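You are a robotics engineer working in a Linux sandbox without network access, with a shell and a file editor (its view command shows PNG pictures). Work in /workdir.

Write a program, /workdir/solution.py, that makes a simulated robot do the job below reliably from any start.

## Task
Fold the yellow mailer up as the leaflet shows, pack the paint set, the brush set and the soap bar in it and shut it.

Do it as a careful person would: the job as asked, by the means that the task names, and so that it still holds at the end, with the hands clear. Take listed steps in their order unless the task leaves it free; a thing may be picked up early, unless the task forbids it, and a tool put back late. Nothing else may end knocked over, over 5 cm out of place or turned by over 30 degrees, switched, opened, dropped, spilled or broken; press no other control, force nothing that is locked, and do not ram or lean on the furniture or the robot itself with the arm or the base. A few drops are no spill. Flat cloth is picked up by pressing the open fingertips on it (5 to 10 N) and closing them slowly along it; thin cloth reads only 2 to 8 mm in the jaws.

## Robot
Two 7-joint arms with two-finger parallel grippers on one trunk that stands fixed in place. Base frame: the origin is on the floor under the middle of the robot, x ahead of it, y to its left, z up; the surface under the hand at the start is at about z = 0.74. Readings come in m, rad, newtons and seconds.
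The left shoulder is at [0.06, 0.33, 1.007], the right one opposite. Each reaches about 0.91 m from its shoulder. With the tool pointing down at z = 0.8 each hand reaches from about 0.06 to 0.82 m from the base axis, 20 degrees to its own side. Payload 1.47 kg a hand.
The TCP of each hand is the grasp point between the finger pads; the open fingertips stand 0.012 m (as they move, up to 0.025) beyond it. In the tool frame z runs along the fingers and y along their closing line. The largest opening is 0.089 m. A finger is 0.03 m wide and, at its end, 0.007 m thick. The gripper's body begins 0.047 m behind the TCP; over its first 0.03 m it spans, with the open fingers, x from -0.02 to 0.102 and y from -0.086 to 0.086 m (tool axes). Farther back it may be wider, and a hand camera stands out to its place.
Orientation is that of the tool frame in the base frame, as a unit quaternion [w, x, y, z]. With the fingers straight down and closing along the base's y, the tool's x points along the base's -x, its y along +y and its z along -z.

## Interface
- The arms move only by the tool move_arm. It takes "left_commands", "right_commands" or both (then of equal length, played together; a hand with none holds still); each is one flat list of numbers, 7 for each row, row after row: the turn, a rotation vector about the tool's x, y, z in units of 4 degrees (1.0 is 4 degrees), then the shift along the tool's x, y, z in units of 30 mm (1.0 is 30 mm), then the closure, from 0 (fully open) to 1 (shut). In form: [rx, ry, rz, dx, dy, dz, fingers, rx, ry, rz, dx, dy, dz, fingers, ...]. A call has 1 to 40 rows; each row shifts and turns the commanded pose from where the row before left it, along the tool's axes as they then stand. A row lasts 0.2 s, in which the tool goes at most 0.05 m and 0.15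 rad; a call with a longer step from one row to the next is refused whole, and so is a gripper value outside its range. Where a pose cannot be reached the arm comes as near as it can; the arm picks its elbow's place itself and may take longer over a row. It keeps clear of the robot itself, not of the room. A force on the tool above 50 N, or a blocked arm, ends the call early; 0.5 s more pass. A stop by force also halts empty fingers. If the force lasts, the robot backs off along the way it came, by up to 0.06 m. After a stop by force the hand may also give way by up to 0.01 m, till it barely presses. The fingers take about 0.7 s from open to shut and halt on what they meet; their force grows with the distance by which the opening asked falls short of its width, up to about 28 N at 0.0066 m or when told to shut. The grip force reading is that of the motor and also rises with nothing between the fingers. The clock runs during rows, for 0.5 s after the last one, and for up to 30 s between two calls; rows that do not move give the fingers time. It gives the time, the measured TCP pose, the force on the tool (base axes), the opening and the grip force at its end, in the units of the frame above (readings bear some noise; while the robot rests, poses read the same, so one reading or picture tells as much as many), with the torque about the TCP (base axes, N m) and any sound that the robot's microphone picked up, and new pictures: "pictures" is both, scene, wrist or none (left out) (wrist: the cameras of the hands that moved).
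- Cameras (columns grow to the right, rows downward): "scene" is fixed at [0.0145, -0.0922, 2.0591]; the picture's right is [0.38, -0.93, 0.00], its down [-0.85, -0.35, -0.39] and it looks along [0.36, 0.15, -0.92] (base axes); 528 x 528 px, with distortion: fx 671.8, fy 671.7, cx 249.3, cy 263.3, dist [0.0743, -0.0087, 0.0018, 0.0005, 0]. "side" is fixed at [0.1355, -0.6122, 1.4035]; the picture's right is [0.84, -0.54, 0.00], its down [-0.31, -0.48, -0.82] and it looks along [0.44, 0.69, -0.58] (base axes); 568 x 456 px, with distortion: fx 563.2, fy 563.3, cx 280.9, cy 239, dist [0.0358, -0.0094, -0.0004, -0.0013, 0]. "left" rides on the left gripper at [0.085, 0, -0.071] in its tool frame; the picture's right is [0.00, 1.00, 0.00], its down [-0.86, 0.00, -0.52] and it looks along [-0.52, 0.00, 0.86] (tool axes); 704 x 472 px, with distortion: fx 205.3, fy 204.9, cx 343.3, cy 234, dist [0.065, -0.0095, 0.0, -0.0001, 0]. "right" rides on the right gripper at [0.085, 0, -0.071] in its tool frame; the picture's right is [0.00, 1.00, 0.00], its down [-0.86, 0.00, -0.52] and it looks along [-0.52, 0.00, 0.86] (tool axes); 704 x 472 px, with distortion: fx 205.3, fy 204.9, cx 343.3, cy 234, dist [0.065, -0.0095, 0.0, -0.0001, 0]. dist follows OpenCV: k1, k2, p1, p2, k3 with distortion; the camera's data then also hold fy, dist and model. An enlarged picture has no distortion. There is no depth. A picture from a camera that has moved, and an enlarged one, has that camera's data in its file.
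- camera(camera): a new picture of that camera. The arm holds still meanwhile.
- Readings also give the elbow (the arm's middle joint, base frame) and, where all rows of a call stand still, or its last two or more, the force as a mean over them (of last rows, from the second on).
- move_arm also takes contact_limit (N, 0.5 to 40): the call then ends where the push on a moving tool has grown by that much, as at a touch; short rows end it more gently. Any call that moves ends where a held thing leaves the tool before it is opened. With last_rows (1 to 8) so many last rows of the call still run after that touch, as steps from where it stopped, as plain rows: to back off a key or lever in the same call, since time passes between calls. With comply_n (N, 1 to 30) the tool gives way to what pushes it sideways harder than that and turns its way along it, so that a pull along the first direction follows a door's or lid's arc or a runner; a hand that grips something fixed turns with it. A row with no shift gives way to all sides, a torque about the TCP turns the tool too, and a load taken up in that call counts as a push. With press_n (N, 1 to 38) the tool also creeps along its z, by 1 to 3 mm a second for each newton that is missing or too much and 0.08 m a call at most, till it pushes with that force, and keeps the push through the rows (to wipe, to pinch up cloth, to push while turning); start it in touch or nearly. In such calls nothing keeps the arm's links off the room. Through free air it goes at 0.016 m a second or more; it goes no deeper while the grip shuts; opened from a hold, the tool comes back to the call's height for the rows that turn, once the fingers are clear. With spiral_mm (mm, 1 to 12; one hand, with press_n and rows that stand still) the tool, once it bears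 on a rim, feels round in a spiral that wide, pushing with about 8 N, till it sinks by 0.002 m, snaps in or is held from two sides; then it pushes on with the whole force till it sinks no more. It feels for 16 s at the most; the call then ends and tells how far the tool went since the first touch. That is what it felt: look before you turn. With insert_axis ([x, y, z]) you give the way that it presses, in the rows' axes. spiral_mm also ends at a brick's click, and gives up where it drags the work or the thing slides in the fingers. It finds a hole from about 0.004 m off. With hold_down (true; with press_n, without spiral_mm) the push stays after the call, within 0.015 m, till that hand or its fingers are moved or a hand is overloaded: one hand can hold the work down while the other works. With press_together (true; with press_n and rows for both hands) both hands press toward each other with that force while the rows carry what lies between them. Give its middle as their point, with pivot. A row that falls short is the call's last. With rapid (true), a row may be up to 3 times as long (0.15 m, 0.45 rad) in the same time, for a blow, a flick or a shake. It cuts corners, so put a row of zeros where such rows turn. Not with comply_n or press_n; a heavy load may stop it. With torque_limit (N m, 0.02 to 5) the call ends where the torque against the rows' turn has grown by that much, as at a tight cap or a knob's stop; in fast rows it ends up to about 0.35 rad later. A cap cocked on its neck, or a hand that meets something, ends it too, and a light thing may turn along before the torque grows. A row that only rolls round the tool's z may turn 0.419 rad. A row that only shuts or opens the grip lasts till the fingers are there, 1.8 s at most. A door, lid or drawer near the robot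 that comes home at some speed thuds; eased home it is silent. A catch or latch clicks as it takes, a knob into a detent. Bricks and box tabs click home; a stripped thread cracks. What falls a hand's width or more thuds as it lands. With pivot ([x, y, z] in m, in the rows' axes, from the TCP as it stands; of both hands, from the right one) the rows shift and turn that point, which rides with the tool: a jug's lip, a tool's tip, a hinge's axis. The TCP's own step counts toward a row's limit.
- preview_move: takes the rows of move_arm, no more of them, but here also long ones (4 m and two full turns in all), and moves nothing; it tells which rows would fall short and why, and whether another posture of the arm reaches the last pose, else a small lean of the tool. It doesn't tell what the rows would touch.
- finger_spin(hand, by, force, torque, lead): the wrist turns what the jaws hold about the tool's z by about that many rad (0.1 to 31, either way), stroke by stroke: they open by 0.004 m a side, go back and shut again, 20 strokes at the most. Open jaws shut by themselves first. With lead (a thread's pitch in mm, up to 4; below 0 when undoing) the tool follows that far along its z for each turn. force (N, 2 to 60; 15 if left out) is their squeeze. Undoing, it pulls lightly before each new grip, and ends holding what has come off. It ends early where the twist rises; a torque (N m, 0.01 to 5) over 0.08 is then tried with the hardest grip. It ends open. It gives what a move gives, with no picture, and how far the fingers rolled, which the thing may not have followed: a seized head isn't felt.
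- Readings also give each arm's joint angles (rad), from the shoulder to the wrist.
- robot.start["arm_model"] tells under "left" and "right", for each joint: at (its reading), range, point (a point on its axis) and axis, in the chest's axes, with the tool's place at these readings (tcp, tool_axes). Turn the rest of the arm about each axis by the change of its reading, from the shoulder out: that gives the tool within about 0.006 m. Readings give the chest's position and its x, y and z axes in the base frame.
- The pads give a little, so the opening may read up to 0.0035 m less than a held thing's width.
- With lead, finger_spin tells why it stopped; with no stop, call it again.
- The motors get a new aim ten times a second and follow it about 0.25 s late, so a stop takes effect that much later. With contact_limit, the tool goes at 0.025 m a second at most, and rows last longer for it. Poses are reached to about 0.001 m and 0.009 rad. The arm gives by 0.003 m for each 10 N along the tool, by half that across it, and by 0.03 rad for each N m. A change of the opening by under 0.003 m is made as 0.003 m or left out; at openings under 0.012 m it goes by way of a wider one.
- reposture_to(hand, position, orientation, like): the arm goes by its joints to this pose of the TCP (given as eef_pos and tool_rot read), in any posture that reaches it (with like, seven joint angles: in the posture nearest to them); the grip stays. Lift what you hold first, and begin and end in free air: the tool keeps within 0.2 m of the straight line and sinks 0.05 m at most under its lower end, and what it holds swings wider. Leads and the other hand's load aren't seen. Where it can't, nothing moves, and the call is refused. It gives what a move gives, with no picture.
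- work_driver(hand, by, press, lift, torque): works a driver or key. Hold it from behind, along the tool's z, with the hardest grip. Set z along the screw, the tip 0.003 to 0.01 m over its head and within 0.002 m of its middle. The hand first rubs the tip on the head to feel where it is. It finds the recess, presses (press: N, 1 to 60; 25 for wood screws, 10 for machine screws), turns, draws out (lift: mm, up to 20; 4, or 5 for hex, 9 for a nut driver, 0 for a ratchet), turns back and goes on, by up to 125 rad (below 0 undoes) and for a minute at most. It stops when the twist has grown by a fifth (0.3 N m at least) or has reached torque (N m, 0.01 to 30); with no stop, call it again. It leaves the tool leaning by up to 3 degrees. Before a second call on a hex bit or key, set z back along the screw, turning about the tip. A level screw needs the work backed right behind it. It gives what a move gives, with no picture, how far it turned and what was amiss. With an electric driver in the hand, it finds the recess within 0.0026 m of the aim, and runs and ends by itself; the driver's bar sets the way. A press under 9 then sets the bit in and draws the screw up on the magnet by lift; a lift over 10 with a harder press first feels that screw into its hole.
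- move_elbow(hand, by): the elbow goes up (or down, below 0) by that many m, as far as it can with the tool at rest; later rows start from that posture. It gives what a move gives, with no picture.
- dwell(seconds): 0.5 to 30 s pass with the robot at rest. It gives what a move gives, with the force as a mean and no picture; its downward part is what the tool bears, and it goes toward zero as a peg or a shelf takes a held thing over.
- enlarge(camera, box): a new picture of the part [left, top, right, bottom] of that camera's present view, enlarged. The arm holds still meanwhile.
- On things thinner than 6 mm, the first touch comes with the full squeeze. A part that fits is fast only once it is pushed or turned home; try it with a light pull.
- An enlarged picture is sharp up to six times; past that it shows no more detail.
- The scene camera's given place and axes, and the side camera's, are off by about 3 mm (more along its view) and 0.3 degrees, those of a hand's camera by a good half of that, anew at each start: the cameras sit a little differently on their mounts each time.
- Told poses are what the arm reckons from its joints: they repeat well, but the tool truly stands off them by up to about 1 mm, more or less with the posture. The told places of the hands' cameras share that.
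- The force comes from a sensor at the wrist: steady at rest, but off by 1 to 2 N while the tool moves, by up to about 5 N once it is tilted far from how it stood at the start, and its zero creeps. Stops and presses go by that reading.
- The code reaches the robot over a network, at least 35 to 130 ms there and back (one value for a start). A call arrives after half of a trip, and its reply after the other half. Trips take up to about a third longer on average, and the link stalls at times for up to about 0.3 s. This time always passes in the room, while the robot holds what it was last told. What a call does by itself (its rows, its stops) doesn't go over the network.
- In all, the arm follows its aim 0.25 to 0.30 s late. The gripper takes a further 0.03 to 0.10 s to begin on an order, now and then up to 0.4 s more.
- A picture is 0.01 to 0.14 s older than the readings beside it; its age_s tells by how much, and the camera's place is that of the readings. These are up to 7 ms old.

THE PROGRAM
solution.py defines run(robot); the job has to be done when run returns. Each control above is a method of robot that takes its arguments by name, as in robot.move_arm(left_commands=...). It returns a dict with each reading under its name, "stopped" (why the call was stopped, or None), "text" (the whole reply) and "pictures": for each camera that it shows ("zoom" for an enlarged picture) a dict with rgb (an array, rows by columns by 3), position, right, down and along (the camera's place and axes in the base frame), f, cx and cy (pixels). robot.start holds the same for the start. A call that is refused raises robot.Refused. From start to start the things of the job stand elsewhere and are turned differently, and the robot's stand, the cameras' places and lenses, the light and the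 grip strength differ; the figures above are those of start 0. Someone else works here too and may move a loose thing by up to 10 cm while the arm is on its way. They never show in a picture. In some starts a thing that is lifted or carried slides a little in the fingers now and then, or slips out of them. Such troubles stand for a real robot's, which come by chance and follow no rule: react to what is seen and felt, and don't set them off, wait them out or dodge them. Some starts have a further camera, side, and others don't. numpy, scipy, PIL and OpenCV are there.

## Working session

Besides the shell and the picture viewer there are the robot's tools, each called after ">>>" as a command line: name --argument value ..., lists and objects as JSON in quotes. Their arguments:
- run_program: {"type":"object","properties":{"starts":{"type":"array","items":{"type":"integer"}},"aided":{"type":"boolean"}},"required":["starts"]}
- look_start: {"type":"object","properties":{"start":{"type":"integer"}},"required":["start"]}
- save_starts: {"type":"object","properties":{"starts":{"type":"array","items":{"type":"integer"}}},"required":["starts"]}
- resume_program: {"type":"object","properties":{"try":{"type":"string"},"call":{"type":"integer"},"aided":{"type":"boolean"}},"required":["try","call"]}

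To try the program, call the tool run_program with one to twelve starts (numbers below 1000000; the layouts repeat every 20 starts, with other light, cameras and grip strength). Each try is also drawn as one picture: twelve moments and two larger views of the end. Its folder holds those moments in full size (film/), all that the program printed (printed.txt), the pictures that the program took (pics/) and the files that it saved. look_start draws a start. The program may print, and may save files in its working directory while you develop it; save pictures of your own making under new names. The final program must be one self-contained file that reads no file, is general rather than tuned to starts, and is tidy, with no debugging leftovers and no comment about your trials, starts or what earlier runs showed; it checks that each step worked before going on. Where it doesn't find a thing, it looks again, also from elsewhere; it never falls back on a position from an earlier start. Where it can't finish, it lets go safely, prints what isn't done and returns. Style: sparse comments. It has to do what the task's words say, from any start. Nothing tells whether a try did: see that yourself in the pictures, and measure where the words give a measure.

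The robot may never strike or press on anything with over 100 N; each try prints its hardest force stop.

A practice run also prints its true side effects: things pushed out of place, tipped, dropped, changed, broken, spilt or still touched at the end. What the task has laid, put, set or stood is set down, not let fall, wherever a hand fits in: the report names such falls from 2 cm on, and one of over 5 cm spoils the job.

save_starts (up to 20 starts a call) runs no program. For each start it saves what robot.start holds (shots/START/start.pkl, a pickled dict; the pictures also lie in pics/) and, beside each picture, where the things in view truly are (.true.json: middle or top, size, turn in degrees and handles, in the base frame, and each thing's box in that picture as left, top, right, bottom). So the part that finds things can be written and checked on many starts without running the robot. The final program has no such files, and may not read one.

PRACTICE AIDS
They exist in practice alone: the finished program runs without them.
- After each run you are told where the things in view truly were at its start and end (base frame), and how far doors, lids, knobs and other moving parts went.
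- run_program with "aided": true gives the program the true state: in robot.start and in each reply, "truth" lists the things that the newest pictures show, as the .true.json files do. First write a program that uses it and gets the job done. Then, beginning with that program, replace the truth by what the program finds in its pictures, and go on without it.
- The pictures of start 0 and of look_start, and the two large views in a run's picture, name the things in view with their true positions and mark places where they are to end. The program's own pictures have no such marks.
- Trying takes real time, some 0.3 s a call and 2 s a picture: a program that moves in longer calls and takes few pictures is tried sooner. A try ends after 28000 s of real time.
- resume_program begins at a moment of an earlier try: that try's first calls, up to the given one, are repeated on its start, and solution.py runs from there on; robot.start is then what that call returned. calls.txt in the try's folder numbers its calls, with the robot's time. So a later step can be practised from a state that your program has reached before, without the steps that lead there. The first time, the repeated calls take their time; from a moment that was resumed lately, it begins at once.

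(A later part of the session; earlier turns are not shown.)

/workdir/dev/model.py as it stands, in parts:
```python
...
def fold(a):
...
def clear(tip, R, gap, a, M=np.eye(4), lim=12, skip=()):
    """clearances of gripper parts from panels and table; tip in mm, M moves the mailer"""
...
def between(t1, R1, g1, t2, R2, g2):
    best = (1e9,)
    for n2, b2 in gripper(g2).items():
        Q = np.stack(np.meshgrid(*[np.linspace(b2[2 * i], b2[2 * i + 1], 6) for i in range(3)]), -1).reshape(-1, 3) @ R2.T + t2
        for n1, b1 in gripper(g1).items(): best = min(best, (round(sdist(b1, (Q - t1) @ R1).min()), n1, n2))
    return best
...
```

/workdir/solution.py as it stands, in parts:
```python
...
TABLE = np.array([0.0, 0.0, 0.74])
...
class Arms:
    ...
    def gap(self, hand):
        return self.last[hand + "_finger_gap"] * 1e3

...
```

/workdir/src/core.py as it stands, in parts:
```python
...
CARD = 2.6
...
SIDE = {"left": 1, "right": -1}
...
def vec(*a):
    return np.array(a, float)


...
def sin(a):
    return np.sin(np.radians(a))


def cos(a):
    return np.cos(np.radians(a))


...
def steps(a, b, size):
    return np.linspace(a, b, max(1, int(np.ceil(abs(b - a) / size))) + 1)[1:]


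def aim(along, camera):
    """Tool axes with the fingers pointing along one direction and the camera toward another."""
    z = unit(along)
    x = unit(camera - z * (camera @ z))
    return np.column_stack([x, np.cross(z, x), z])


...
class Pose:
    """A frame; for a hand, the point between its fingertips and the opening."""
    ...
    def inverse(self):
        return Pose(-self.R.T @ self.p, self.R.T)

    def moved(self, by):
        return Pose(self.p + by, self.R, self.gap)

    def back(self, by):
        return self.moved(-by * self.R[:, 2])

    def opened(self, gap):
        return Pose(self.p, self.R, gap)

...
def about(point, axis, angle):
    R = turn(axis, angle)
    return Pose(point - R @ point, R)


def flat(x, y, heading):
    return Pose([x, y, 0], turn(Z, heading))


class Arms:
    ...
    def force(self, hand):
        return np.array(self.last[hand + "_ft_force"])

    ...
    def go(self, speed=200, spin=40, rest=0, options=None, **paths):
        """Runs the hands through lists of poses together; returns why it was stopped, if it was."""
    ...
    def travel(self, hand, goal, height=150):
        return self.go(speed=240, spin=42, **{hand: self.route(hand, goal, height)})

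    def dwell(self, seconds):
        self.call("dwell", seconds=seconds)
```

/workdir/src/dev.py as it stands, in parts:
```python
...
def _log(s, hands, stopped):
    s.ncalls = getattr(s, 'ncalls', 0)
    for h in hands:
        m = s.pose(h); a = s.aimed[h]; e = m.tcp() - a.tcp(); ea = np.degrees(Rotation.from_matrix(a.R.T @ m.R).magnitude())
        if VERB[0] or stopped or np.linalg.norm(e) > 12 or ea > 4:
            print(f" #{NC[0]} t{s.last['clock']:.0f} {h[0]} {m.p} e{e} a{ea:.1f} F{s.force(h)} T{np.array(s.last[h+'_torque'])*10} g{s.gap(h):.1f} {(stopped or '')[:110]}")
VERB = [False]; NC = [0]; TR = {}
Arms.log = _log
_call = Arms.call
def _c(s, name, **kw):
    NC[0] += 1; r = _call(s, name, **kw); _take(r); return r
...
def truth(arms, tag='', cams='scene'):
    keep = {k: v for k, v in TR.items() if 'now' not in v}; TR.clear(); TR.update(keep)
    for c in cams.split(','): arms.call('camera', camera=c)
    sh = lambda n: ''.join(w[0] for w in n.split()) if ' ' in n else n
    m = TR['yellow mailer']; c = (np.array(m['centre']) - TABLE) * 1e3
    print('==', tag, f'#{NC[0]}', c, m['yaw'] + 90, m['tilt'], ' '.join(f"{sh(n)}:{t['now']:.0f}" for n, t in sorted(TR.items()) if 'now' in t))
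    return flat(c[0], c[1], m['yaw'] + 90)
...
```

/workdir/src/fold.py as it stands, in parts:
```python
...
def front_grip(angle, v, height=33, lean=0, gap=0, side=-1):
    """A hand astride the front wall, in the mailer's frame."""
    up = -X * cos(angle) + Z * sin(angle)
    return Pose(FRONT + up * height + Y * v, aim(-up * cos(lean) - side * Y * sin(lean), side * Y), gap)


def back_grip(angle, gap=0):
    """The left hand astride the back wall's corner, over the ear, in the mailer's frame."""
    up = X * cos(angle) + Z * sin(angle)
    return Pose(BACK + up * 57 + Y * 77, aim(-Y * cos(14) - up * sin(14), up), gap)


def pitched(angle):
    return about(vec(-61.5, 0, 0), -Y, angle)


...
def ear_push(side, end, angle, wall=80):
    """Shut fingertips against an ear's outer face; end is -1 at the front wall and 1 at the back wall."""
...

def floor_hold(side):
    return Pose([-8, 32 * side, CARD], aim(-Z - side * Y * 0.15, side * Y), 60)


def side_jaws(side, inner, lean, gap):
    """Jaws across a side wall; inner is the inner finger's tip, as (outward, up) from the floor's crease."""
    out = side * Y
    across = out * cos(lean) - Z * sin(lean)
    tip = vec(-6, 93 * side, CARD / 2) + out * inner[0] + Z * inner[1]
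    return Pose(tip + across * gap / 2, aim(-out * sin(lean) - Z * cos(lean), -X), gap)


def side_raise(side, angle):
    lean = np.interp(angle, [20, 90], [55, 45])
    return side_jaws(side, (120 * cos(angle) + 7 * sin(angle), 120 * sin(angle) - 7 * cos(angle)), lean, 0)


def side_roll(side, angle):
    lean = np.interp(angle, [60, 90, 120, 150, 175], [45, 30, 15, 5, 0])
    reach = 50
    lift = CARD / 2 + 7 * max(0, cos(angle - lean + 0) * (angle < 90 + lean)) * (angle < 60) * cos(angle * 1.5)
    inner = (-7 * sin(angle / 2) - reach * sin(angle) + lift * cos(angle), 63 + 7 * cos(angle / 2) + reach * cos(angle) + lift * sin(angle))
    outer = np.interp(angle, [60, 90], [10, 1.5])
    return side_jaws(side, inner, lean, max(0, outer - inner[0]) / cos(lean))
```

View /tmp/a.png

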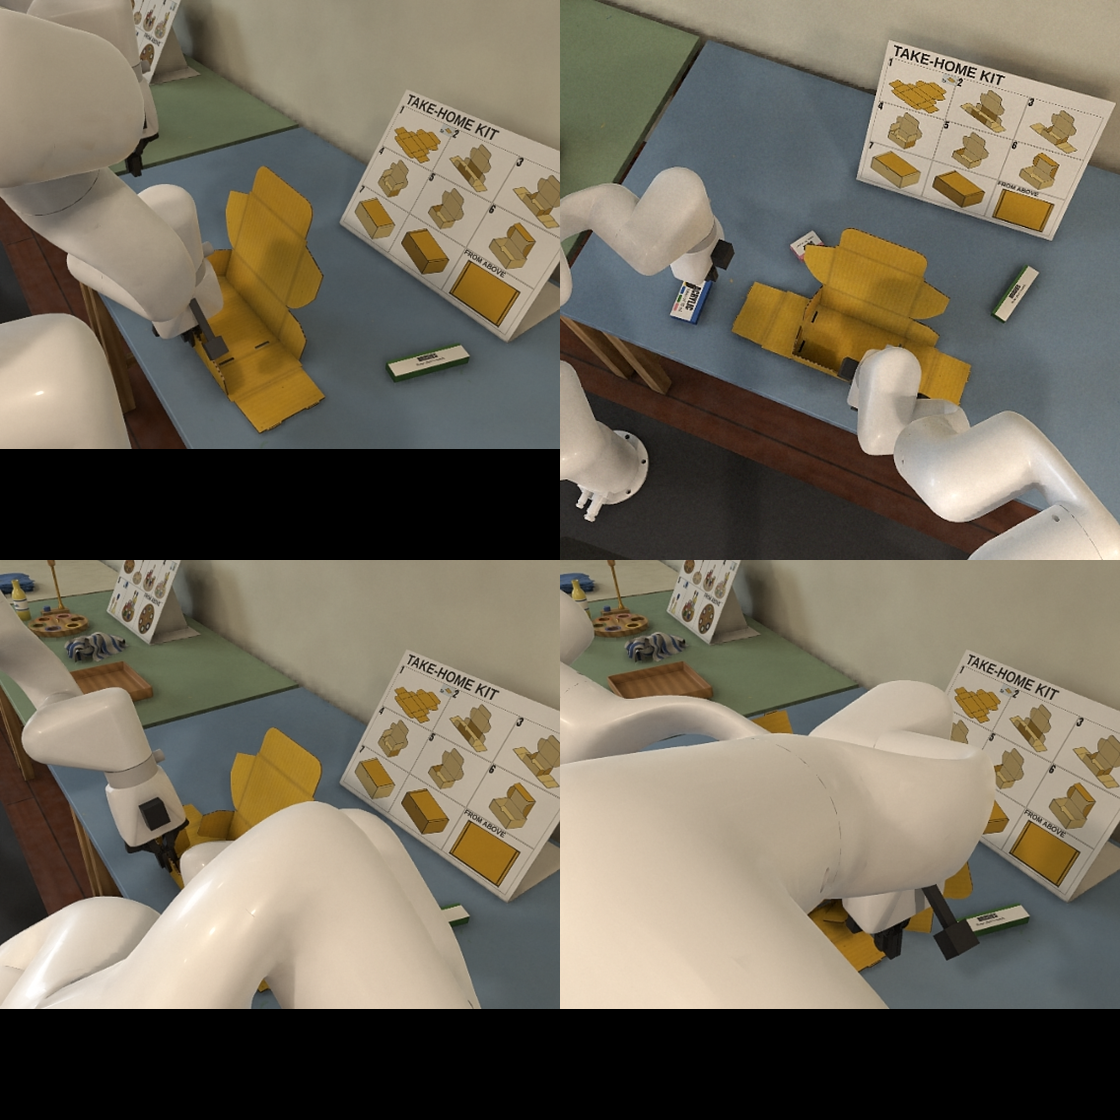

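```bash
cd /workdir; cat > /tmp/common.py <<'E'
def take_front(A, box, hand, angle=82, v=42, lean=12):
    k = SIDE[hand]
    A.travel(hand, box @ front_grip(angle, v * k, lean=lean, gap=40, side=k).back(50), 130)
    A.go(**{hand: box @ front_grip(angle, v * k, lean=lean, gap=40, side=k)}, speed=120)
    A.go(**{hand: box @ front_grip(angle, v * k, lean=lean, side=k)}, rest=3)
def leave(A, hand, by=60, gap=30):
    A.go(**{hand: A.aimed[hand].opened(gap)}, rest=1)
    A.go(**{hand: A.aimed[hand].back(by)})
def ears(A, box, hand, most):
    k = SIDE[hand]
    for end in (1, -1):
        first = box @ ear_push(k, end, -20)
        A.travel(hand, first.back(60), 110)
        A.go(**{hand: [first] + [box @ ear_push(k, end, a) for a in steps(-20, most[end], 12)]}, speed=70, rest=10)
        truth(A, f'ear{end}', 'side')
        A.go(**{hand: [box @ ear_push(k, end, most[end] - 30), (box @ ear_push(k, end, most[end] - 30)).back(70)]}, speed=100)
E
(cat /tmp/common.py; cat <<'E'
def trial(A):
    A.aimed['left'].gap = 0
    box = flat(421, 18, 0)
    for i in range(5):
        A.dwell(30); print(np.array(A.last['left_torque']) * 10, A.force('left'))
    A.go(left=[box @ pitched(max(0, a - 90) * .18) @ back_grip(a) for a in steps(136, 88, 6)], speed=100)
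    A.go(left=A.aimed['left'].opened(40), rest=1)
    A.go(left=A.aimed['left'].back(100))
    box = truth(A, 'done', 'side,scene')
    take_front(A, box, 'right', lean=0)
    ears(A, box, 'left', {1: 160, -1: 150})
    A.travel('left', Pose([400, 280, 170], aim(-Z, Y), 0), 130)
    box = truth(A, 'left ears', 'side,scene')
    leave(A, 'right')
    A.travel('right', Pose([400, -250, 170], aim(-Z, -Y), 0), 130)
    take_front(A, box, 'left', lean=0)
    ears(A, box, 'right', {1: 160, -1: 150})
    A.travel('right', Pose([400, -300, 170], aim(-Z, -Y), 0), 130)
    box = truth(A, 'right ears', 'side,scene')
    grip = box.inverse() @ A.aimed['left']
    for k, most in ((-1, 64), (1, 52)):
        rolls = [box @ about(vec(0, 93 * k, 0), -k * X, a) @ grip for a in np.linspace(0, most, 9)]
        A.go(left=rolls[1:], speed=120, rest=3)
        truth(A, f'rolled{k}', 'scene')
        A.go(left=rolls[::-1][1:], speed=120)
    leave(A, 'left')
    A.travel('left', Pose([400, 280, 170], aim(-Z, Y), 0), 130)
    truth(A, 'free', 'side,scene')
E
) | ./mk
```

```text
(no output)
```

>>> resume_program --try "022_start0" --call 43 --aided true

```text
start 0: the program ran to its end; ended at 430 s after 52 calls; force stops 0; side effects: none; picture: runs/025_start0/film.png
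truly, at the start (base frame, m): yellow mailer middle [0.45, 0.025, 0.741], turned -92.0 degrees; paint set middle [0.398, 0.343, 0.749], turned -175.0 degrees; yellow mailer inside top [0.454, 0.025, 0.743], turned -92.0 degrees; brush set middle [0.649, -0.24, 0.748], turned -14.0 degrees; soap bar middle [0.6, 0.2, 0.749], turned 167.0 degrees; yellow mailer left wall top middle [0.454, 0.185, 0.741], turned to 0.0 degrees (shut 90.0, open 0.0); yellow mailer left inner wall middle [0.455, 0.219, 0.741], turned to 0.0 degrees (shut 90.0, open 0.0); yellow mailer left outer wall middle [0.453, 0.15, 0.741], turned to 0.0 degrees (shut 90.0, open 0.0); yellow mailer left front ear middle [0.361, 0.145, 0.741], turned to -0.0 degrees (shut 90.0, open 0.0); yellow mailer right front ear middle [0.354, -0.09, 0.741], turned to -0.0 degrees (shut 90.0, open 0.0); yellow mailer right outer wall middle [0.446, -0.1, 0.741], turned to 0.0 degrees (shut 90.0, open 0.0); yellow mailer right wall top middle [0.445, -0.135, 0.741], turned to 0.0 degrees (shut 90.0, open 0.0); yellow mailer right inner wall middle [0.444, -0.169, 0.741], turned to 0.0 degrees (shut 90.0, open 0.0); yellow mailer left back ear middle [0.545, 0.14, 0.741], turned to 0.0 degrees (shut 90.0, open 0.0); yellow mailer front wall middle [0.357, 0.028, 0.741], turned to 0.0 degrees (shut 90.0, open 0.0); yellow mailer right back ear middle [0.538, -0.095, 0.741], turned to 0.0 degrees (shut 90.0, open 0.0)
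truly, at the end (base frame, m): yellow mailer middle [0.425, 0.02, 0.741], turned -89.0 degrees; paint set middle [0.398, 0.343, 0.749], turned -175.0 degrees; yellow mailer inside top [0.429, 0.02, 0.743], turned -89.0 degrees; brush set middle [0.649, -0.24, 0.748], turned -14.0 degrees; soap bar middle [0.59, 0.178, 0.749], turned 148.0 degrees; yellow mailer left inner wall middle [0.421, 0.213, 0.756], turned to 0.0 degrees (shut 90.0, open 0.0); yellow mailer left wall top middle [0.422, 0.179, 0.751], turned to 0.0 degrees (shut 90.0, open 0.0); yellow mailer right inner wall middle [0.429, -0.166, 0.782], turned to 0.5 degrees (shut 90.0, open 0.0); yellow mailer left outer wall middle [0.422, 0.144, 0.746], turned to 8.0 degrees (shut 90.0, open 0.0); yellow mailer left lid wing middle [0.529, 0.128, 0.857], turned to -0.2 degrees (shut 90.0, open 0.0); yellow mailer left front ear middle [0.383, 0.111, 0.776], turned to 84.6 degrees (shut 90.0, open 0.0); yellow mailer left back ear middle [0.47, 0.114, 0.779], turned to 83.4 degrees (shut 90.0, open 0.0); yellow mailer right wall top middle [0.429, -0.135, 0.768], turned to 1.0 degrees (shut 90.0, open 0.0); yellow mailer right lid wing middle [0.534, -0.083, 0.857], turned to 0.3 degrees (shut 90.0, open 0.0); yellow mailer right outer wall middle [0.428, -0.103, 0.754], turned to 23.4 degrees (shut 90.0, open 0.0); yellow mailer right front ear middle [0.387, -0.076, 0.776], turned to 80.1 degrees (shut 90.0, open 0.0)
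truly, parts that move: yellow mailer left wall top turns from 90 (shut) to 0 (open) degrees: 0 at the start, 0 to 0 on the way, 0 at the end; yellow mailer left inner wall turns from 90 (shut) to 0 (open) degrees: 0 at the start, 0 to 0 on the way, 0 at the end; yellow mailer left outer wall turns from 90 (shut) to 0 (open) degrees: 0 at the start, 0 to 24.4 on the way, 8 at the end; yellow mailer left front ear turns from 90 (shut) to 0 (open) degrees: -0 at the start, -0.1 to 152.8 on the way, 84.6 at the end; yellow mailer right front ear turns from 90 (shut) to 0 (open) degrees: -0 at the start, -0.1 to 146.7 on the way, 80.1 at the end; yellow mailer right outer wall turns from 90 (shut) to 0 (open) degrees: 0 at the start, 0 to 57.4 on the way, 23.4 at the end; yellow mailer right wall top turns from 90 (shut) to 0 (open) degrees: 0 at the start, 0 to 1.2 on the way, 1 at the end; yellow mailer right inner wall turns from 90 (shut) to 0 (open) degrees: 0 at the start, 0 to 0.5 on the way, 0.5 at the end
[-0.5  1.2  0.4] [-0.1  1.5  2. ]
[-0.8  1.2  0.4] [-0.4  1.5  1.7]
[-0.7  1.2  0.4] [-0.5  1.5  1.7]
[-0.6  1.2  0.6] [-0.7  1.5  1.7]
[-0.9  1.2  0.5] [-0.8  1.5  1.6]
== done #10 [421.  20.   1.] 0.0 0 bw:78 fw:78 lbe:-0 lfe:-0 liw:-0 llw:-0 low:0 lwt:-0 lid:0 riw:-0 tf:0
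== ear1 #16 [423.  20.   2.] 0.0 1 bw:73 fw:81 lbe:152 lfe:-0 liw:-0 llw:-0 low:0 lwt:-0 lid:0 rfe:-0 row:0
== ear-1 #20 [422.  20.   2.] 0.0 1 bw:72 fw:81 lbe:84 lfe:153 liw:-0 llw:-0 low:0 lwt:-0 rfe:-0 row:0 rwt:-0
== left ears #24 [422.  20.   2.] 0.0 1 bw:72 fw:81 lbe:84 lfe:85 low:0 lid:0 rbe:-1 rfe:-0 riw:-0 row:0 rwt:-0
== ear1 #33 [422.  20.   2.] 0.0 0 bw:71 fw:82 lbe:84 lfe:85 low:0 lid:0 rbe:155 rfe:-0 rlw:0 row:0 rwt:-0
== ear-1 #37 [422.  20.   2.] 0.0 0 bw:71 fw:82 lbe:84 lfe:85 low:0 lwt:-0 rbe:86 rfe:147 riw:-0 row:0 rwt:-0
== right ears #41 [422.  20.   2.] 0.0 0 bw:71 fw:82 lbe:84 lfe:85 liw:-0 low:0 lwt:-0 lid:0 rbe:86 rfe:81 row:0
 #42 t416 l [355.2 -30.1 132. ] e[-0.7 15.4 -1.8] a6.5 F[ 0.6 -0.3  3.3] T[-1.5 -0.2  1.3] g3.1 
== rolled-1 #43 [421. -26.  80.] 1.0 57 bw:71 fw:81 lbe:84 lfe:85 liw:-0 low:0 lwt:-0 rbe:85 rfe:82 row:57 rwt:1
 #44 t418 l [355.4  58.3  30. ] e[-0.6 -0.7 -4. ] a7.1 F[-11.2   0.7  34.3] T[ 0.9  2.9 -0.5] g2.7 
 #45 t421 l [357.1 111.1  45.8] e[  1.2   4.5 -17.4] a6.4 F[-0.6 -4.9 19.1] T[-0.1 -2.   0. ] g3.1 
== rolled1 #46 [425.  67.  40.] 4.0 24 bw:70 fw:84 lbe:83 lfe:85 liw:-0 llw:-0 low:24 lwt:-0 lid:0 rbe:85 rfe:80
 #47 t424 l [358.9  61.2  24.6] e[ 2.6  2.4 -9.4] a7.7 F[-1.   1.3 13.8] T[-5.5 -1.5  2.6] g3.1 
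 #48 t426 l [355.9  66.1  17.1] e[ -0.2   6.7 -17. ] a6.1 F[-0.3 -0.4 -0.1] T[ 0.4 -0.6  0.1] g29.9 
 #49 t427 l [347.   72.2  76.3] e[ -0.5  12.8 -17.2] a6.0 F[-0.3 -0.2 -0.2] T[ 0.2 -0.5  0. ] g29.9 
 #50 t430 l [399.7 296.3 129.6] e[ -0.4  18.8 -40.6] a6.0 F[-0.4 -0.2 -0.1] T[ 0.2 -0.7  0.1] g0.0 
== free #52 [425.  20.   1.] 1.0 0 lbe:83 lfe:85 liw:0 llw:-0 low:8 lwt:0 rfe:80 riw:0 rlw:0 row:23 rwt:1
```

```bash
cd /workdir; python3 - <<'E'
s=open('src/fold.py').read()
i=s.index('def floor_hold')
s=s[:i]+'''def floor_hold(side):
    return Pose([0, 44 * side, CARD], aim(-Z - side * Y * 0.2, side * Y), 44)


def side_jaws(side, inner, lean, gap):
    """Jaws across a side wall; inner is the inner finger's tip, as (outward, up) from the floor's crease."""
    out = side * Y
    across = out * cos(lean) - Z * sin(lean)
    tip = vec(-6, 93 * side, CARD / 2) + out * inner[0] + Z * inner[1]
    return Pose(tip + across * gap / 2, aim(-out * sin(lean) - Z * cos(lean), -X), gap)


def side_raise(side, angle):
    lean = np.interp(angle, [20, 90], [50, 45])
    return side_jaws(side, (113 * cos(angle) + 7 * sin(angle), 113 * sin(angle) - 7 * cos(angle)), lean, 0)


def side_roll(side, angle):
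    lean = np.interp(angle, [60, 90, 120, 150, 175], [45, 30, 15, 5, 0])
    off = CARD / 2 + 7 * max(0, cos(angle + lean))
    inner = (-7 * sin(angle / 2) - 46 * sin(angle) + off * cos(angle), 63 + 7 * cos(angle / 2) + 46 * cos(angle) + off * sin(angle))
    outer = np.interp(angle, [60, 90], [10, 1.5])
    return side_jaws(side, inner, lean, max(0, outer - inner[0]) / cos(lean))
'''
open('src/fold.py','w').write(s)
s=open('src/dev.py').read()
s=s.replace('''{(stopped or '')[:110]}")''','''{(stopped or '')[:110]}")
            if ea > 4: print('   ', re.sub(r'(left|right)_\\w+( angles)?: [^\\n]*\\n?', '', s.last['text'])[:300].replace('\\n', '|'), s.last[h + '_joint angles'])''')
open('src/dev.py','w').write(s)
E
cat > /tmp/m.py <<'E'
import sys; sys.path.insert(0,'/workdir/dev')
import model as M
exec(open('/workdir/src/core.py').read()+open('/workdir/src/fold.py').read())
E
cat > /tmp/t.py <<'E'
exec(open('/tmp/m.py').read())
H=floor_hold(-1)
base=dict(front=80,back=75,fearL=90,bearL=90)
print('hold',M.clear(H.p,H.R,H.gap,dict(base,outerR=90,topR=90,innerR=90),skip=('pad',)))
for b in (12,20,40,60,90):
    p=side_raise(1,b); print(b,p.p.round(),M.clear(p.p,p.R,p.gap,dict(base,outerL=max(b,25)),lim=8),M.between(p.p,p.R,p.gap,H.p,H.R,H.gap))
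for a in (0,30,60,90,120,150,175,180):
    p=side_roll(1,a); print(a,p.p.round(),round(p.gap),M.clear(p.p,p.R,p.gap,dict(base,outerL=90,topL=a/2,innerL=a/2),lim=8),M.between(p.p,p.R,p.gap,H.p,H.R,H.gap))
E
python3 /tmp/t.py
```

```text
hold body/topR:1 body/innerR:1 knuck1/front:1 rib-1/floor:6 rib1/floor:6 knuck-1/back:6 knuck-1/lid:8 body/outerR:8 knuck-1/topR:8 knuck1/topR:8 knuck-1/innerR:8 knuck1/innerR:8 rib-1/table:9 rib1/table:9 knuck-1/wingR:10
12 [ -6. 205.  18.]  (224, 'rib-1', 'box')
20 [ -6. 202.  33.] rib-1/innerL:-4 pad-1/innerL:3 (216, 'rib-1', 'box')
40 [ -6. 184.  69.] pad-1/innerL:-2 rib-1/innerL:-1 pad1/innerL:5 (190, 'pad-1', 'box')
60 [ -6. 156.  96.] rib-1/innerL:-4 pad-1/innerL:-1 pad1/innerL:6 (158, 'pad-1', 'box')
90 [ -6. 100. 114.] pad-1/innerL:1 rib-1/innerL:2 pad1/innerL:6 (101, 'pad-1', 'box')
0 [ -6. 101. 115.] 5 pad-1/innerL:0 rib-1/innerL:1 (100, 'pad-1', 'box')
30 [-6. 87. 96.] 45 pad-1/innerL:0 rib-1/innerL:6 (72, 'pad-1', 'box')
60 [-6. 77. 68.] 75 pad-1/innerL:0 (52, 'rib-1', 'box')
90 [-6. 68. 55.] 61 pad1/outerL:0 pad-1/innerL:0 pad1/fearL:3 pad1/bearL:4 (44, 'knuck-1', 'box')
120 [-6. 70. 39.] 50 pad-1/innerL:0 pad1/outerL:0 pad1/fearL:3 pad1/bearL:3 (23, 'knuck-1', 'box')
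150 [-6. 78. 26.] 33 pad1/outerL:0 pad-1/innerL:0 pad1/fearL:3 pad1/bearL:3 pad1/topL:4 link1/topL:5 link1/outerL:5 rib1/outerL:8 (27, 'knuck-1', 'box')
175 [-6. 88. 19.] 14 pad-1/innerL:0 link1/outerL:0 pad1/outerL:0 link1/topL:0 pad1/bearL:3 pad1/fearL:3 link-1/innerL:4 link-1/topL:4 pad1/topL:4 link1/fearL:5 pad-1/topL:6 link1/innerL:7 rib1/outerL:7 rib1/topL:7 rib-1/innerL:8 pad1/innerL:8 (36, 'knuck-1', 'box')
180 [-6. 90. 18.] 10 pad-1/innerL:-0 link-1/topL:0 link-1/innerL:0 link1/outerL:0 pad1/outerL:0 link1/topL:0 pad1/bearL:3 pad1/fearL:3 pad-1/fearL:4 pad-1/bearL:4 link1/fearL:4 pad-1/topL:5 pad1/topL:5 link-1/fearL:6 rib-1/innerL:7 link-1/outerL:7 pad-1/outerL:7 link1/innerL:7 pad1/innerL:7 rib1/outerL:7 rib-1/topL:7 rib1/topL:7 (40, 'knuck-1', 'box')
```

```bash
cd /workdir; sed -i 's/Pose(\[0, 44 \* side, CARD\], aim(-Z - side \* Y \* 0.2, side \* Y), 44)/Pose([3, 37 * side, CARD], aim(-Z - side * Y * 0.17, side * Y), 40)/' src/fold.py
cat >> /tmp/common.py <<'E'
def park(A, hand):
    A.travel(hand, Pose([400, 290 * SIDE[hand], 170], aim(-Z, SIDE[hand] * Y), 0), 130)
def paddle(A, box, hand, most=60):
    k = -SIDE[hand]; grip = box.inverse() @ A.aimed[hand]
    rolls = [box @ about(vec(0, 93 * k, 0), -k * X, a) @ grip for a in np.linspace(0, most, 9)]
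    A.go(**{hand: rolls[1:]}, speed=120, rest=5)
    A.go(**{hand: rolls[::-1][1:]}, speed=120)
def hold_floor(A, box, hand):
    h = box @ floor_hold(SIDE[hand])
    A.travel(hand, h.moved(Z * 10), 110)
    A.go(**{hand: h.moved(-Z * 7)}, speed=25, rest=1)
def side(A, box, hand):
    k = SIDE[hand]
    first = box @ side_raise(k, 10)
    A.travel(hand, first.moved(box.R @ (k * Y * 30)), 110)
    A.go(**{hand: [first] + [box @ side_raise(k, b) for b in steps(10, 90, 10)]}, speed=80)
    truth(A, 'raised', 'side,' + hand)
    for a0, a1 in ((0, 60), (60, 120), (120, 165), (165, 180)):
        A.go(**{hand: [box @ side_roll(k, a) for a in steps(a0, a1, 10)]}, speed=40, rest=1)
        print(A.last.get('sound'), [l for l in A.last['text'].split('\n') if 'sound' in l or 'click' in l])
        truth(A, f'roll{a1}', 'side,' + hand)
E
(cat /tmp/common.py; cat <<'E'
def trial(A):
    box = flat(422, 20, 0)
    take_front(A, box, 'right')
    ears(A, box, 'left', {1: 157, -1: 150})
    A.travel('left', Pose([400, 380, 220], aim(-Z, -X), 0), 130)
    paddle(A, box, 'right')
    leave(A, 'right')
    box = truth(A, 'paddled', 'side,scene')
    VERB[0] = True
    hold_floor(A, box, 'right')
    side(A, box, 'left')
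    A.go(left=A.aimed['left'].opened(0), rest=4)
    print(A.last['text'][-400:])
    truth(A, 'pinched', 'side,left')
    leave(A, 'left', 90)
    truth(A, 'free', 'side,left,scene')
E
) | ./mk
```

```text
(no output)
```

>>> resume_program --try "022_start0" --call 47 --aided true

```text
start 0: the program ran to its end; ended at 266 s after 22 calls; force stops 1, the hardest at 94 N; side effects: kit box is still touched; kit paints is still touched; picture: runs/026_start0/film.png
truly, at the start (base frame, m): yellow mailer middle [0.45, 0.025, 0.741], turned -92.0 degrees; paint set middle [0.398, 0.343, 0.749], turned -175.0 degrees; yellow mailer inside top [0.454, 0.025, 0.743], turned -92.0 degrees; brush set middle [0.649, -0.24, 0.748], turned -14.0 degrees; soap bar middle [0.6, 0.2, 0.749], turned 167.0 degrees; yellow mailer left wall top middle [0.454, 0.185, 0.741], turned to 0.0 degrees (shut 90.0, open 0.0); yellow mailer left inner wall middle [0.455, 0.219, 0.741], turned to 0.0 degrees (shut 90.0, open 0.0); yellow mailer left outer wall middle [0.453, 0.15, 0.741], turned to 0.0 degrees (shut 90.0, open 0.0); yellow mailer left front ear middle [0.361, 0.145, 0.741], turned to -0.0 degrees (shut 90.0, open 0.0); yellow mailer right front ear middle [0.354, -0.09, 0.741], turned to -0.0 degrees (shut 90.0, open 0.0); yellow mailer right outer wall middle [0.446, -0.1, 0.741], turned to 0.0 degrees (shut 90.0, open 0.0); yellow mailer right wall top middle [0.445, -0.135, 0.741], turned to 0.0 degrees (shut 90.0, open 0.0); yellow mailer right inner wall middle [0.444, -0.169, 0.741], turned to 0.0 degrees (shut 90.0, open 0.0); yellow mailer left back ear middle [0.545, 0.14, 0.741], turned to 0.0 degrees (shut 90.0, open 0.0); yellow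 mailer front wall middle [0.357, 0.028, 0.741], turned to 0.0 degrees (shut 90.0, open 0.0); yellow mailer right back ear middle [0.538, -0.095, 0.741], turned to 0.0 degrees (shut 90.0, open 0.0)
truly, at the end (base frame, m): yellow mailer middle [0.423, 0.021, 0.741], turned -90.0 degrees; paint set middle [0.4, 0.345, 0.749], turned -174.0 degrees; yellow mailer inside top [0.427, 0.02, 0.743], turned -90.0 degrees; brush set middle [0.649, -0.24, 0.748], turned -14.0 degrees; soap bar middle [0.59, 0.178, 0.749], turned 148.0 degrees; yellow mailer left inner wall middle [0.424, 0.203, 0.788], turned to 1.0 degrees (shut 90.0, open 0.0); yellow mailer back wall middle [0.495, 0.02, 0.771], turned to 70.9 degrees (shut 90.0, open 0.0); yellow mailer front wall middle [0.356, 0.021, 0.772], turned to 79.5 degrees (shut 90.0, open 0.0); yellow mailer right outer wall middle [0.423, -0.104, 0.742], turned to 0.3 degrees (shut 90.0, open 0.0); yellow mailer left wall top middle [0.424, 0.173, 0.771], turned to 1.2 degrees (shut 90.0, open 0.0); yellow mailer right back ear middle [0.495, -0.097, 0.77], turned to -1.3 degrees (shut 90.0, open 0.0); yellow mailer right front ear middle [0.356, -0.097, 0.771], turned to -0.1 degrees (shut 90.0, open 0.0); yellow mailer right wall top middle [0.423, -0.139, 0.742], turned to -0.0 degrees (shut 90.0, open 0.0); yellow mailer left outer wall middle [0.424, 0.142, 0.756], turned to 26.6 degrees (shut 90.0, open 0.0); yellow mailer lid middle [0.525, 0.02, 0.858], turned to 0.3 degrees (shut 90.0, open 0.0); yellow mailer left back ear middle [0.469, 0.114, 0.779], turned to 82.9 degrees (shut 90.0, open 0.0)
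truly, parts that move: yellow mailer left wall top turns from 90 (shut) to 0 (open) degrees: 0 at the start, 0 to 1.2 on the way, 1.2 at the end; yellow mailer left inner wall turns from 90 (shut) to 0 (open) degrees: 0 at the start, 0 to 1 on the way, 1 at the end; yellow mailer left outer wall turns from 90 (shut) to 0 (open) degrees: 0 at the start, 0 to 59.8 on the way, 26.6 at the end; yellow mailer left front ear turns from 90 (shut) to 0 (open) degrees: -0 at the start, -0.1 to 149.1 on the way, 81.5 at the end; yellow mailer right front ear turns from 90 (shut) to 0 (open) degrees: -0 at the start, -0.1 to -0 on the way, -0.1 at the end; yellow mailer right outer wall turns from 90 (shut) to 0 (open) degrees: 0 at the start, 0 to 0.3 on the way, 0.3 at the end; yellow mailer right wall top turns from 90 (shut) to 0 (open) degrees: 0 at the start, 0 to 0 on the way, -0 at the end; yellow mailer right inner wall turns from 90 (shut) to 0 (open) degrees: 0 at the start, 0 to 0 on the way, -0 at the end
== ear1 #6 [423.  19.   2.] 0.0 1 bw:73 fw:81 lbe:152 lfe:-0 liw:-0 llw:-0 low:0 lwt:-0 lid:0 rfe:-0 row:0
== ear-1 #10 [423.  19.   2.] 0.0 1 bw:72 fw:81 lbe:84 lfe:149 liw:-0 llw:-0 low:0 lwt:-0 rfe:-0 row:0 rwt:-0
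== paddled #18 [423.  20.   1.] 0.0 0 bw:71 fw:80 lbe:83 lfe:82 lid:0 rbe:-1 rfe:-0 riw:-0 rlw:0 row:0 rwt:-0
 #19 t261 r [427.3 -16.6  11.4] e[ 1.3  0.5 -1.2] a0.2 F[ 0.2 -0.1 -0.2] T[0.1 0.3 0.1] g40.5 
 #20 t264 r [428.2 -16.1   4.8] e[2.3 1.  9.1] a0.3 F[-6.9 -4.8 22.3] T[-3.5  2.7 -0.3] g41.5 
 #21 t266 l [417.7 254.3  17.8] e[ 0.8 -1.1  3.7] a0.5 F[-1.5  0.8  2.1] T[ 0.3 -0.6  1.3] g0.0 stopped in row 9 (left hand): the force on the tool passed its limit at 94 N (the readings are from after the 
TROUBLE stopped in row 9 (left hand): the force on the tool passed its limit at 94 N (the readings are from after the stop); the commanded pose is now the measured one
== end #22 [423.  20.   1.] 0.0 0 bw:71 fw:80 lbe:83 liw:1 low:27 lwt:1 lid:0 rbe:-1 rfe:-0 row:0 rwt:-0
```

```bash
cd /workdir; cat >> /tmp/common.py <<'E'
def item(name):
    t = TR[name]; c = (np.array(t['centre']) - TABLE) * 1e3
    return flat(c[0], c[1], t['yaw'])
def shove(A, hand, name, width, to):
    it = item(name); k = SIDE[hand]
    cam = it.R[:, 0] * np.sign(it.R[:, 0] @ vec(1, .3 * k, 0))
    g = Pose(it.p + Z * 3, aim(-Z, cam), width + 24)
    A.travel(hand, g.back(40), 130); A.go(**{hand: g}, speed=60)
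    A.go(**{hand: g.opened(width - 3)}, rest=4); print('grip', A.gap(hand), A.last[hand + '_grip_force'])
    d = Pose(vec(*to, 3.5), g.R, width - 3)
    A.travel(hand, d.back(15), 50); A.go(**{hand: d}, speed=40, rest=1)
    leave(A, hand, 80, width + 20)
E
(cat /tmp/common.py; cat <<'E'
def trial(A):
    box = truth(A, 'paddled', 'scene')
    print(TR['paint set'])
    shove(A, 'left', 'paint set', 52, (580, 420))
    VERB[0] = True
    hold_floor(A, box, 'right')
    side(A, box, 'left')
    A.go(left=A.aimed['left'].opened(0), rest=4)
    print(A.last['text'][-400:])
    truth(A, 'pinched', 'side,left')
    leave(A, 'left', 90)
    truth(A, 'free', 'side,left,scene')
E
) | ./mk; sed -i 's/A.travel(hand, first.moved(box.R @ (k \* Y \* 30)), 110)/A.travel(hand, first.moved(box.R @ (k * Y * 30) + Z * 25), 110); A.go(**{hand: first.moved(box.R @ (k * Y * 30))}, speed=60)/' /tmp/common.py solution.py
```

```text
(no output)
```

>>> resume_program --try "026_start0" --call 65 --aided true

```text
start 0: the program ran to its end; ended at 299 s after 23 calls; force stops 1, the hardest at 53 N; side effects: kit box is still touched; kit box left side is still touched; kit box left inner is still touched; picture: runs/027_start0/film.png
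truly, at the start (base frame, m): yellow mailer middle [0.45, 0.025, 0.741], turned -92.0 degrees; paint set middle [0.398, 0.343, 0.749], turned -175.0 degrees; yellow mailer inside top [0.454, 0.025, 0.743], turned -92.0 degrees; brush set middle [0.649, -0.24, 0.748], turned -14.0 degrees; soap bar middle [0.6, 0.2, 0.749], turned 167.0 degrees; yellow mailer left wall top middle [0.454, 0.185, 0.741], turned to 0.0 degrees (shut 90.0, open 0.0); yellow mailer left inner wall middle [0.455, 0.219, 0.741], turned to 0.0 degrees (shut 90.0, open 0.0); yellow mailer left outer wall middle [0.453, 0.15, 0.741], turned to 0.0 degrees (shut 90.0, open 0.0); yellow mailer left front ear middle [0.361, 0.145, 0.741], turned to -0.0 degrees (shut 90.0, open 0.0); yellow mailer right front ear middle [0.354, -0.09, 0.741], turned to -0.0 degrees (shut 90.0, open 0.0); yellow mailer right outer wall middle [0.446, -0.1, 0.741], turned to 0.0 degrees (shut 90.0, open 0.0); yellow mailer right wall top middle [0.445, -0.135, 0.741], turned to 0.0 degrees (shut 90.0, open 0.0); yellow mailer right inner wall middle [0.444, -0.169, 0.741], turned to 0.0 degrees (shut 90.0, open 0.0); yellow mailer left back ear middle [0.545, 0.14, 0.741], turned to 0.0 degrees (shut 90.0, open 0.0); yellow mailer front wall middle [0.357, 0.028, 0.741], turned to 0.0 degrees (shut 90.0, open 0.0); yellow mailer right back ear middle [0.538, -0.095, 0.741], turned to 0.0 degrees (shut 90.0, open 0.0)
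truly, at the end (base frame, m): yellow mailer middle [0.425, 0.019, 0.741], turned -90.0 degrees; paint set middle [0.58, 0.423, 0.749], turned -175.0 degrees; yellow mailer inside top [0.429, 0.019, 0.743], turned -90.0 degrees; brush set middle [0.649, -0.24, 0.748], turned -14.0 degrees; soap bar middle [0.59, 0.178, 0.749], turned 148.0 degrees; yellow mailer left wall top middle [0.425, 0.111, 0.808], turned to 20.1 degrees (shut 90.0, open 0.0); yellow mailer left inner wall middle [0.425, 0.084, 0.794], turned to 103.7 degrees (shut 90.0, open 0.0); yellow mailer left outer wall middle [0.425, 0.112, 0.773], turned to 89.3 degrees (shut 90.0, open 0.0); yellow mailer left front ear middle [0.384, 0.109, 0.777], turned to 89.4 degrees (shut 90.0, open 0.0); yellow mailer left back ear middle [0.471, 0.109, 0.779], turned to 89.3 degrees (shut 90.0, open 0.0); yellow mailer back wall middle [0.497, 0.018, 0.771], turned to 71.1 degrees (shut 90.0, open 0.0); yellow mailer front wall middle [0.357, 0.019, 0.772], turned to 77.3 degrees (shut 90.0, open 0.0); yellow mailer right outer wall middle [0.425, -0.106, 0.742], turned to 0.2 degrees (shut 90.0, open 0.0); yellow mailer right back ear middle [0.497, -0.099, 0.77], turned to -1.3 degrees (shut 90.0, open 0.0); yellow mailer right front ear middle [0.357, -0.099, 0.771], turned to -0.1 degrees (shut 90.0, open 0.0); yellow mailer left lid wing middle [0.527, 0.124, 0.859], turned to -0.2 degrees (shut 90.0, open 0.0)
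truly, parts that move: yellow mailer left wall top turns from 90 (shut) to 0 (open) degrees: 0 at the start, 0 to 39.8 on the way, 20.1 at the end; yellow mailer left inner wall turns from 90 (shut) to 0 (open) degrees: 0 at the start, 0 to 103.7 on the way, 103.7 at the end; yellow mailer left outer wall turns from 90 (shut) to 0 (open) degrees: 0 at the start, 0 to 93.2 on the way, 89.3 at the end; yellow mailer left front ear turns from 90 (shut) to 0 (open) degrees: -0 at the start, -0.1 to 149.1 on the way, 89.4 at the end; yellow mailer right front ear turns from 90 (shut) to 0 (open) degrees: -0 at the start, -0.1 to -0 on the way, -0.1 at the end; yellow mailer right outer wall turns from 90 (shut) to 0 (open) degrees: 0 at the start, 0 to 0.3 on the way, 0.2 at the end; yellow mailer right wall top turns from 90 (shut) to 0 (open) degrees: 0 at the start, 0 to 0 on the way, -0 at the end; yellow mailer right inner wall turns from 90 (shut) to 0 (open) degrees: 0 at the start, 0 to 0 on the way, -0 at the end
== paddled #1 [423.  20.   1.] 0.0 0 bw:71 fw:80 lbe:83 lfe:82 lid:0 rbe:-1 rfe:-0 riw:-0 rlw:0 row:0 rwt:-0
{'name': 'paint set', 'centre': [0.398, 0.343, 0.749], 'size': [0.092, 0.052, 0.018], 'yaw': -175.0, 'tilt': 0, 'foot_top_z': [0.74, 0.758]}
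grip 52.0 18.7
 #9 t277 r [426.4 -16.6  13.4] e[0.4 0.3 0.8] a0.2 F[0.1 0.  0. ] T[0.1 0.1 0. ] g40.5 
 #10 t279 r [427.6 -16.4   4.8] e[1.7 0.7 9.1] a0.3 F[-3.5 -3.2 18.9] T[-3.1  3.3  0. ] g41.1 
 #11 t285 l [417.2 257.   37.7] e[ 0.1  1.4 -1.2] a0.4 F[-0.9  0.8  0.1] T[-1.  -0.7  0.8] g0.0 
 #12 t286 l [417.2 257.9  12.5] e[ 0.1  2.3 -1.4] a0.5 F[-0.9  0.7  0. ] T[-1.  -0.7  0.8] g0.0 
 #13 t290 l [418.2 121.  112.1] e[ 1.2  0.8 -2.1] a0.7 F[-0.7  1.3 -0.3] T[-0.8 -0.8  0.7] g0.0 
== raised #15 [423.  21.   1.] 0.0 0 bw:71 fw:78 lbe:87 lfe:88 liw:5 llw:-0 low:84 lwt:6 rbe:-1 rfe:-0 row:0
 #16 t294 l [418.6  98.6  66.1] e[ 1.5  1.6 -2.2] a0.5 F[-0.4  1.5  2. ] T[-1.9 -0.3  0.8] g75.5 
None []
== roll60 #18 [423.  21.   1.] 0.0 0 bw:71 fw:78 lbe:102 lfe:105 liw:14 llw:-0 low:93 lwt:40 rbe:-1 rfe:-0 row:0
 #19 t298 l [418.8  89.7  42.7] e[ 1.7 -0.7  2.9] a0.5 F[-2.8 -1.  10.6] T[-2.9 -0.1 -0.5] g51.7 
None []
== roll120 #21 [423.  21.   1.] 0.0 0 bw:71 fw:77 lbe:97 lfe:100 liw:90 low:92 lwt:26 rbe:-1 rfe:-0 row:0 rwt:-0
 #22 t299 l [421.   93.7  44.1] e[ 4.  -7.3 21.9] a6.6 F[-1.6 -0.7  4.4] T[-5.5 -1.2 -2.7] g40.5 stopped in row 5 (left hand): the force on the tool passed its limit at 53 N (the readings are from after the 
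    clock: 299.4|left joints allow a turn about the tool's z of: [6.283, -0.175]|chest position: [-0.0003, -0.0, 1.0071]|chest axes: [[1.0, -0.0001, 0.0002], [0.0001, 1.0, 0.0], [-0.0002, 0.0, 1.0]]|stops so far: 1, the hardest at 53 N|stopped in row 5 (left hand): the force on the tool passed its limit [1.819, 0.41, -1.279, 2.402, 0.85, 0.717, 3.035]
TROUBLE stopped in row 5 (left hand): the force on the tool passed its limit at 53 N (the readings are from after the stop); the commanded pose is now the measured one
== end #23 [425.  19.   2.] 0.0 0 bw:71 fw:77 lfe:89 liw:104 llw:-0 low:89 lwt:20 rbe:-1 rfe:-0 row:0 rwt:-0
```

```bash
cd /workdir
cat >> src/fold.py <<'E'


def ear_press(side, part):
    return Pose([5 - 5 * part, 95 * side, 68 - 16 * part], aim(-Z, side * Y), 58 - 30 * part)
E
sed -i 's/outer = np.interp(angle, \[60, 90\], \[10, 1.5\])/outer = np.interp(angle, [60, 90, 150, 175], [10, 6, 5, 1.5])/' src/fold.py
python3 - <<'E'
s=open('/tmp/common.py').read()
i=s.index('def side('); j=s.index('def item(')
s=s[:i]+'''def side(A, box, hand):
    k = SIDE[hand]
    first = box @ side_raise(k, 10)
    A.travel(hand, first.moved(box.R @ (k * Y * 30) + Z * 25), 110); A.go(**{hand: first.moved(box.R @ (k * Y * 30))}, speed=60)
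    A.go(**{hand: [first] + [box @ side_raise(k, b) for b in steps(10, 90, 10)]}, speed=80)
    roll(A, box, hand, 0, 85)
def roll(A, box, hand, a0, a1):
    A.go(**{hand: [box @ side_roll(SIDE[hand], a) for a in steps(a0, a1, 10)]}, speed=40, rest=1)
    print([l for l in A.last['text'].split('\\n') if 'sound' in l or 'click' in l])
    truth(A, f'roll{a1}', 'scene,' + hand)
'''+s[j:]
open('/tmp/common.py','w').write(s)
E
(cat /tmp/common.py; cat <<'E'
def trial(A):
    leave(A, 'left')
    box = truth(A, 'paddled', 'scene')
    hold_floor(A, box, 'left')
    side(A, box, 'right')
    VERB[0] = True
    A.travel('left', (box @ ear_press(1, 0)).moved(Z * 5), 90)
    truth(A, 'above', 'scene,left')
    A.go(left=[box @ ear_press(1, t) for t in np.linspace(0, 1, 6)], speed=15, rest=2)
    truth(A, 'pressed', 'scene,left')
    for a0, a1 in ((85, 125), (125, 155), (155, 180)): roll(A, box, 'right', a0, a1)
    A.go(right=A.aimed['right'].opened(0), rest=4)
    print([l for l in A.last['text'].split('\n') if 'sound' in l or 'click' in l])
    truth(A, 'pinched', 'scene,right')
    leave(A, 'right', 90)
    truth(A, 'free', 'side,right,scene')
E
) | ./mk; sed -n 78,86p runs/024_start0/calls.txt
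```

```text
78 283.7 s camera
79 286.6 s move_arm
80 286.6 s camera
81 286.7 s camera
82 289.2 s move_arm
83 292.6 s move_arm
84 292.7 s camera
```

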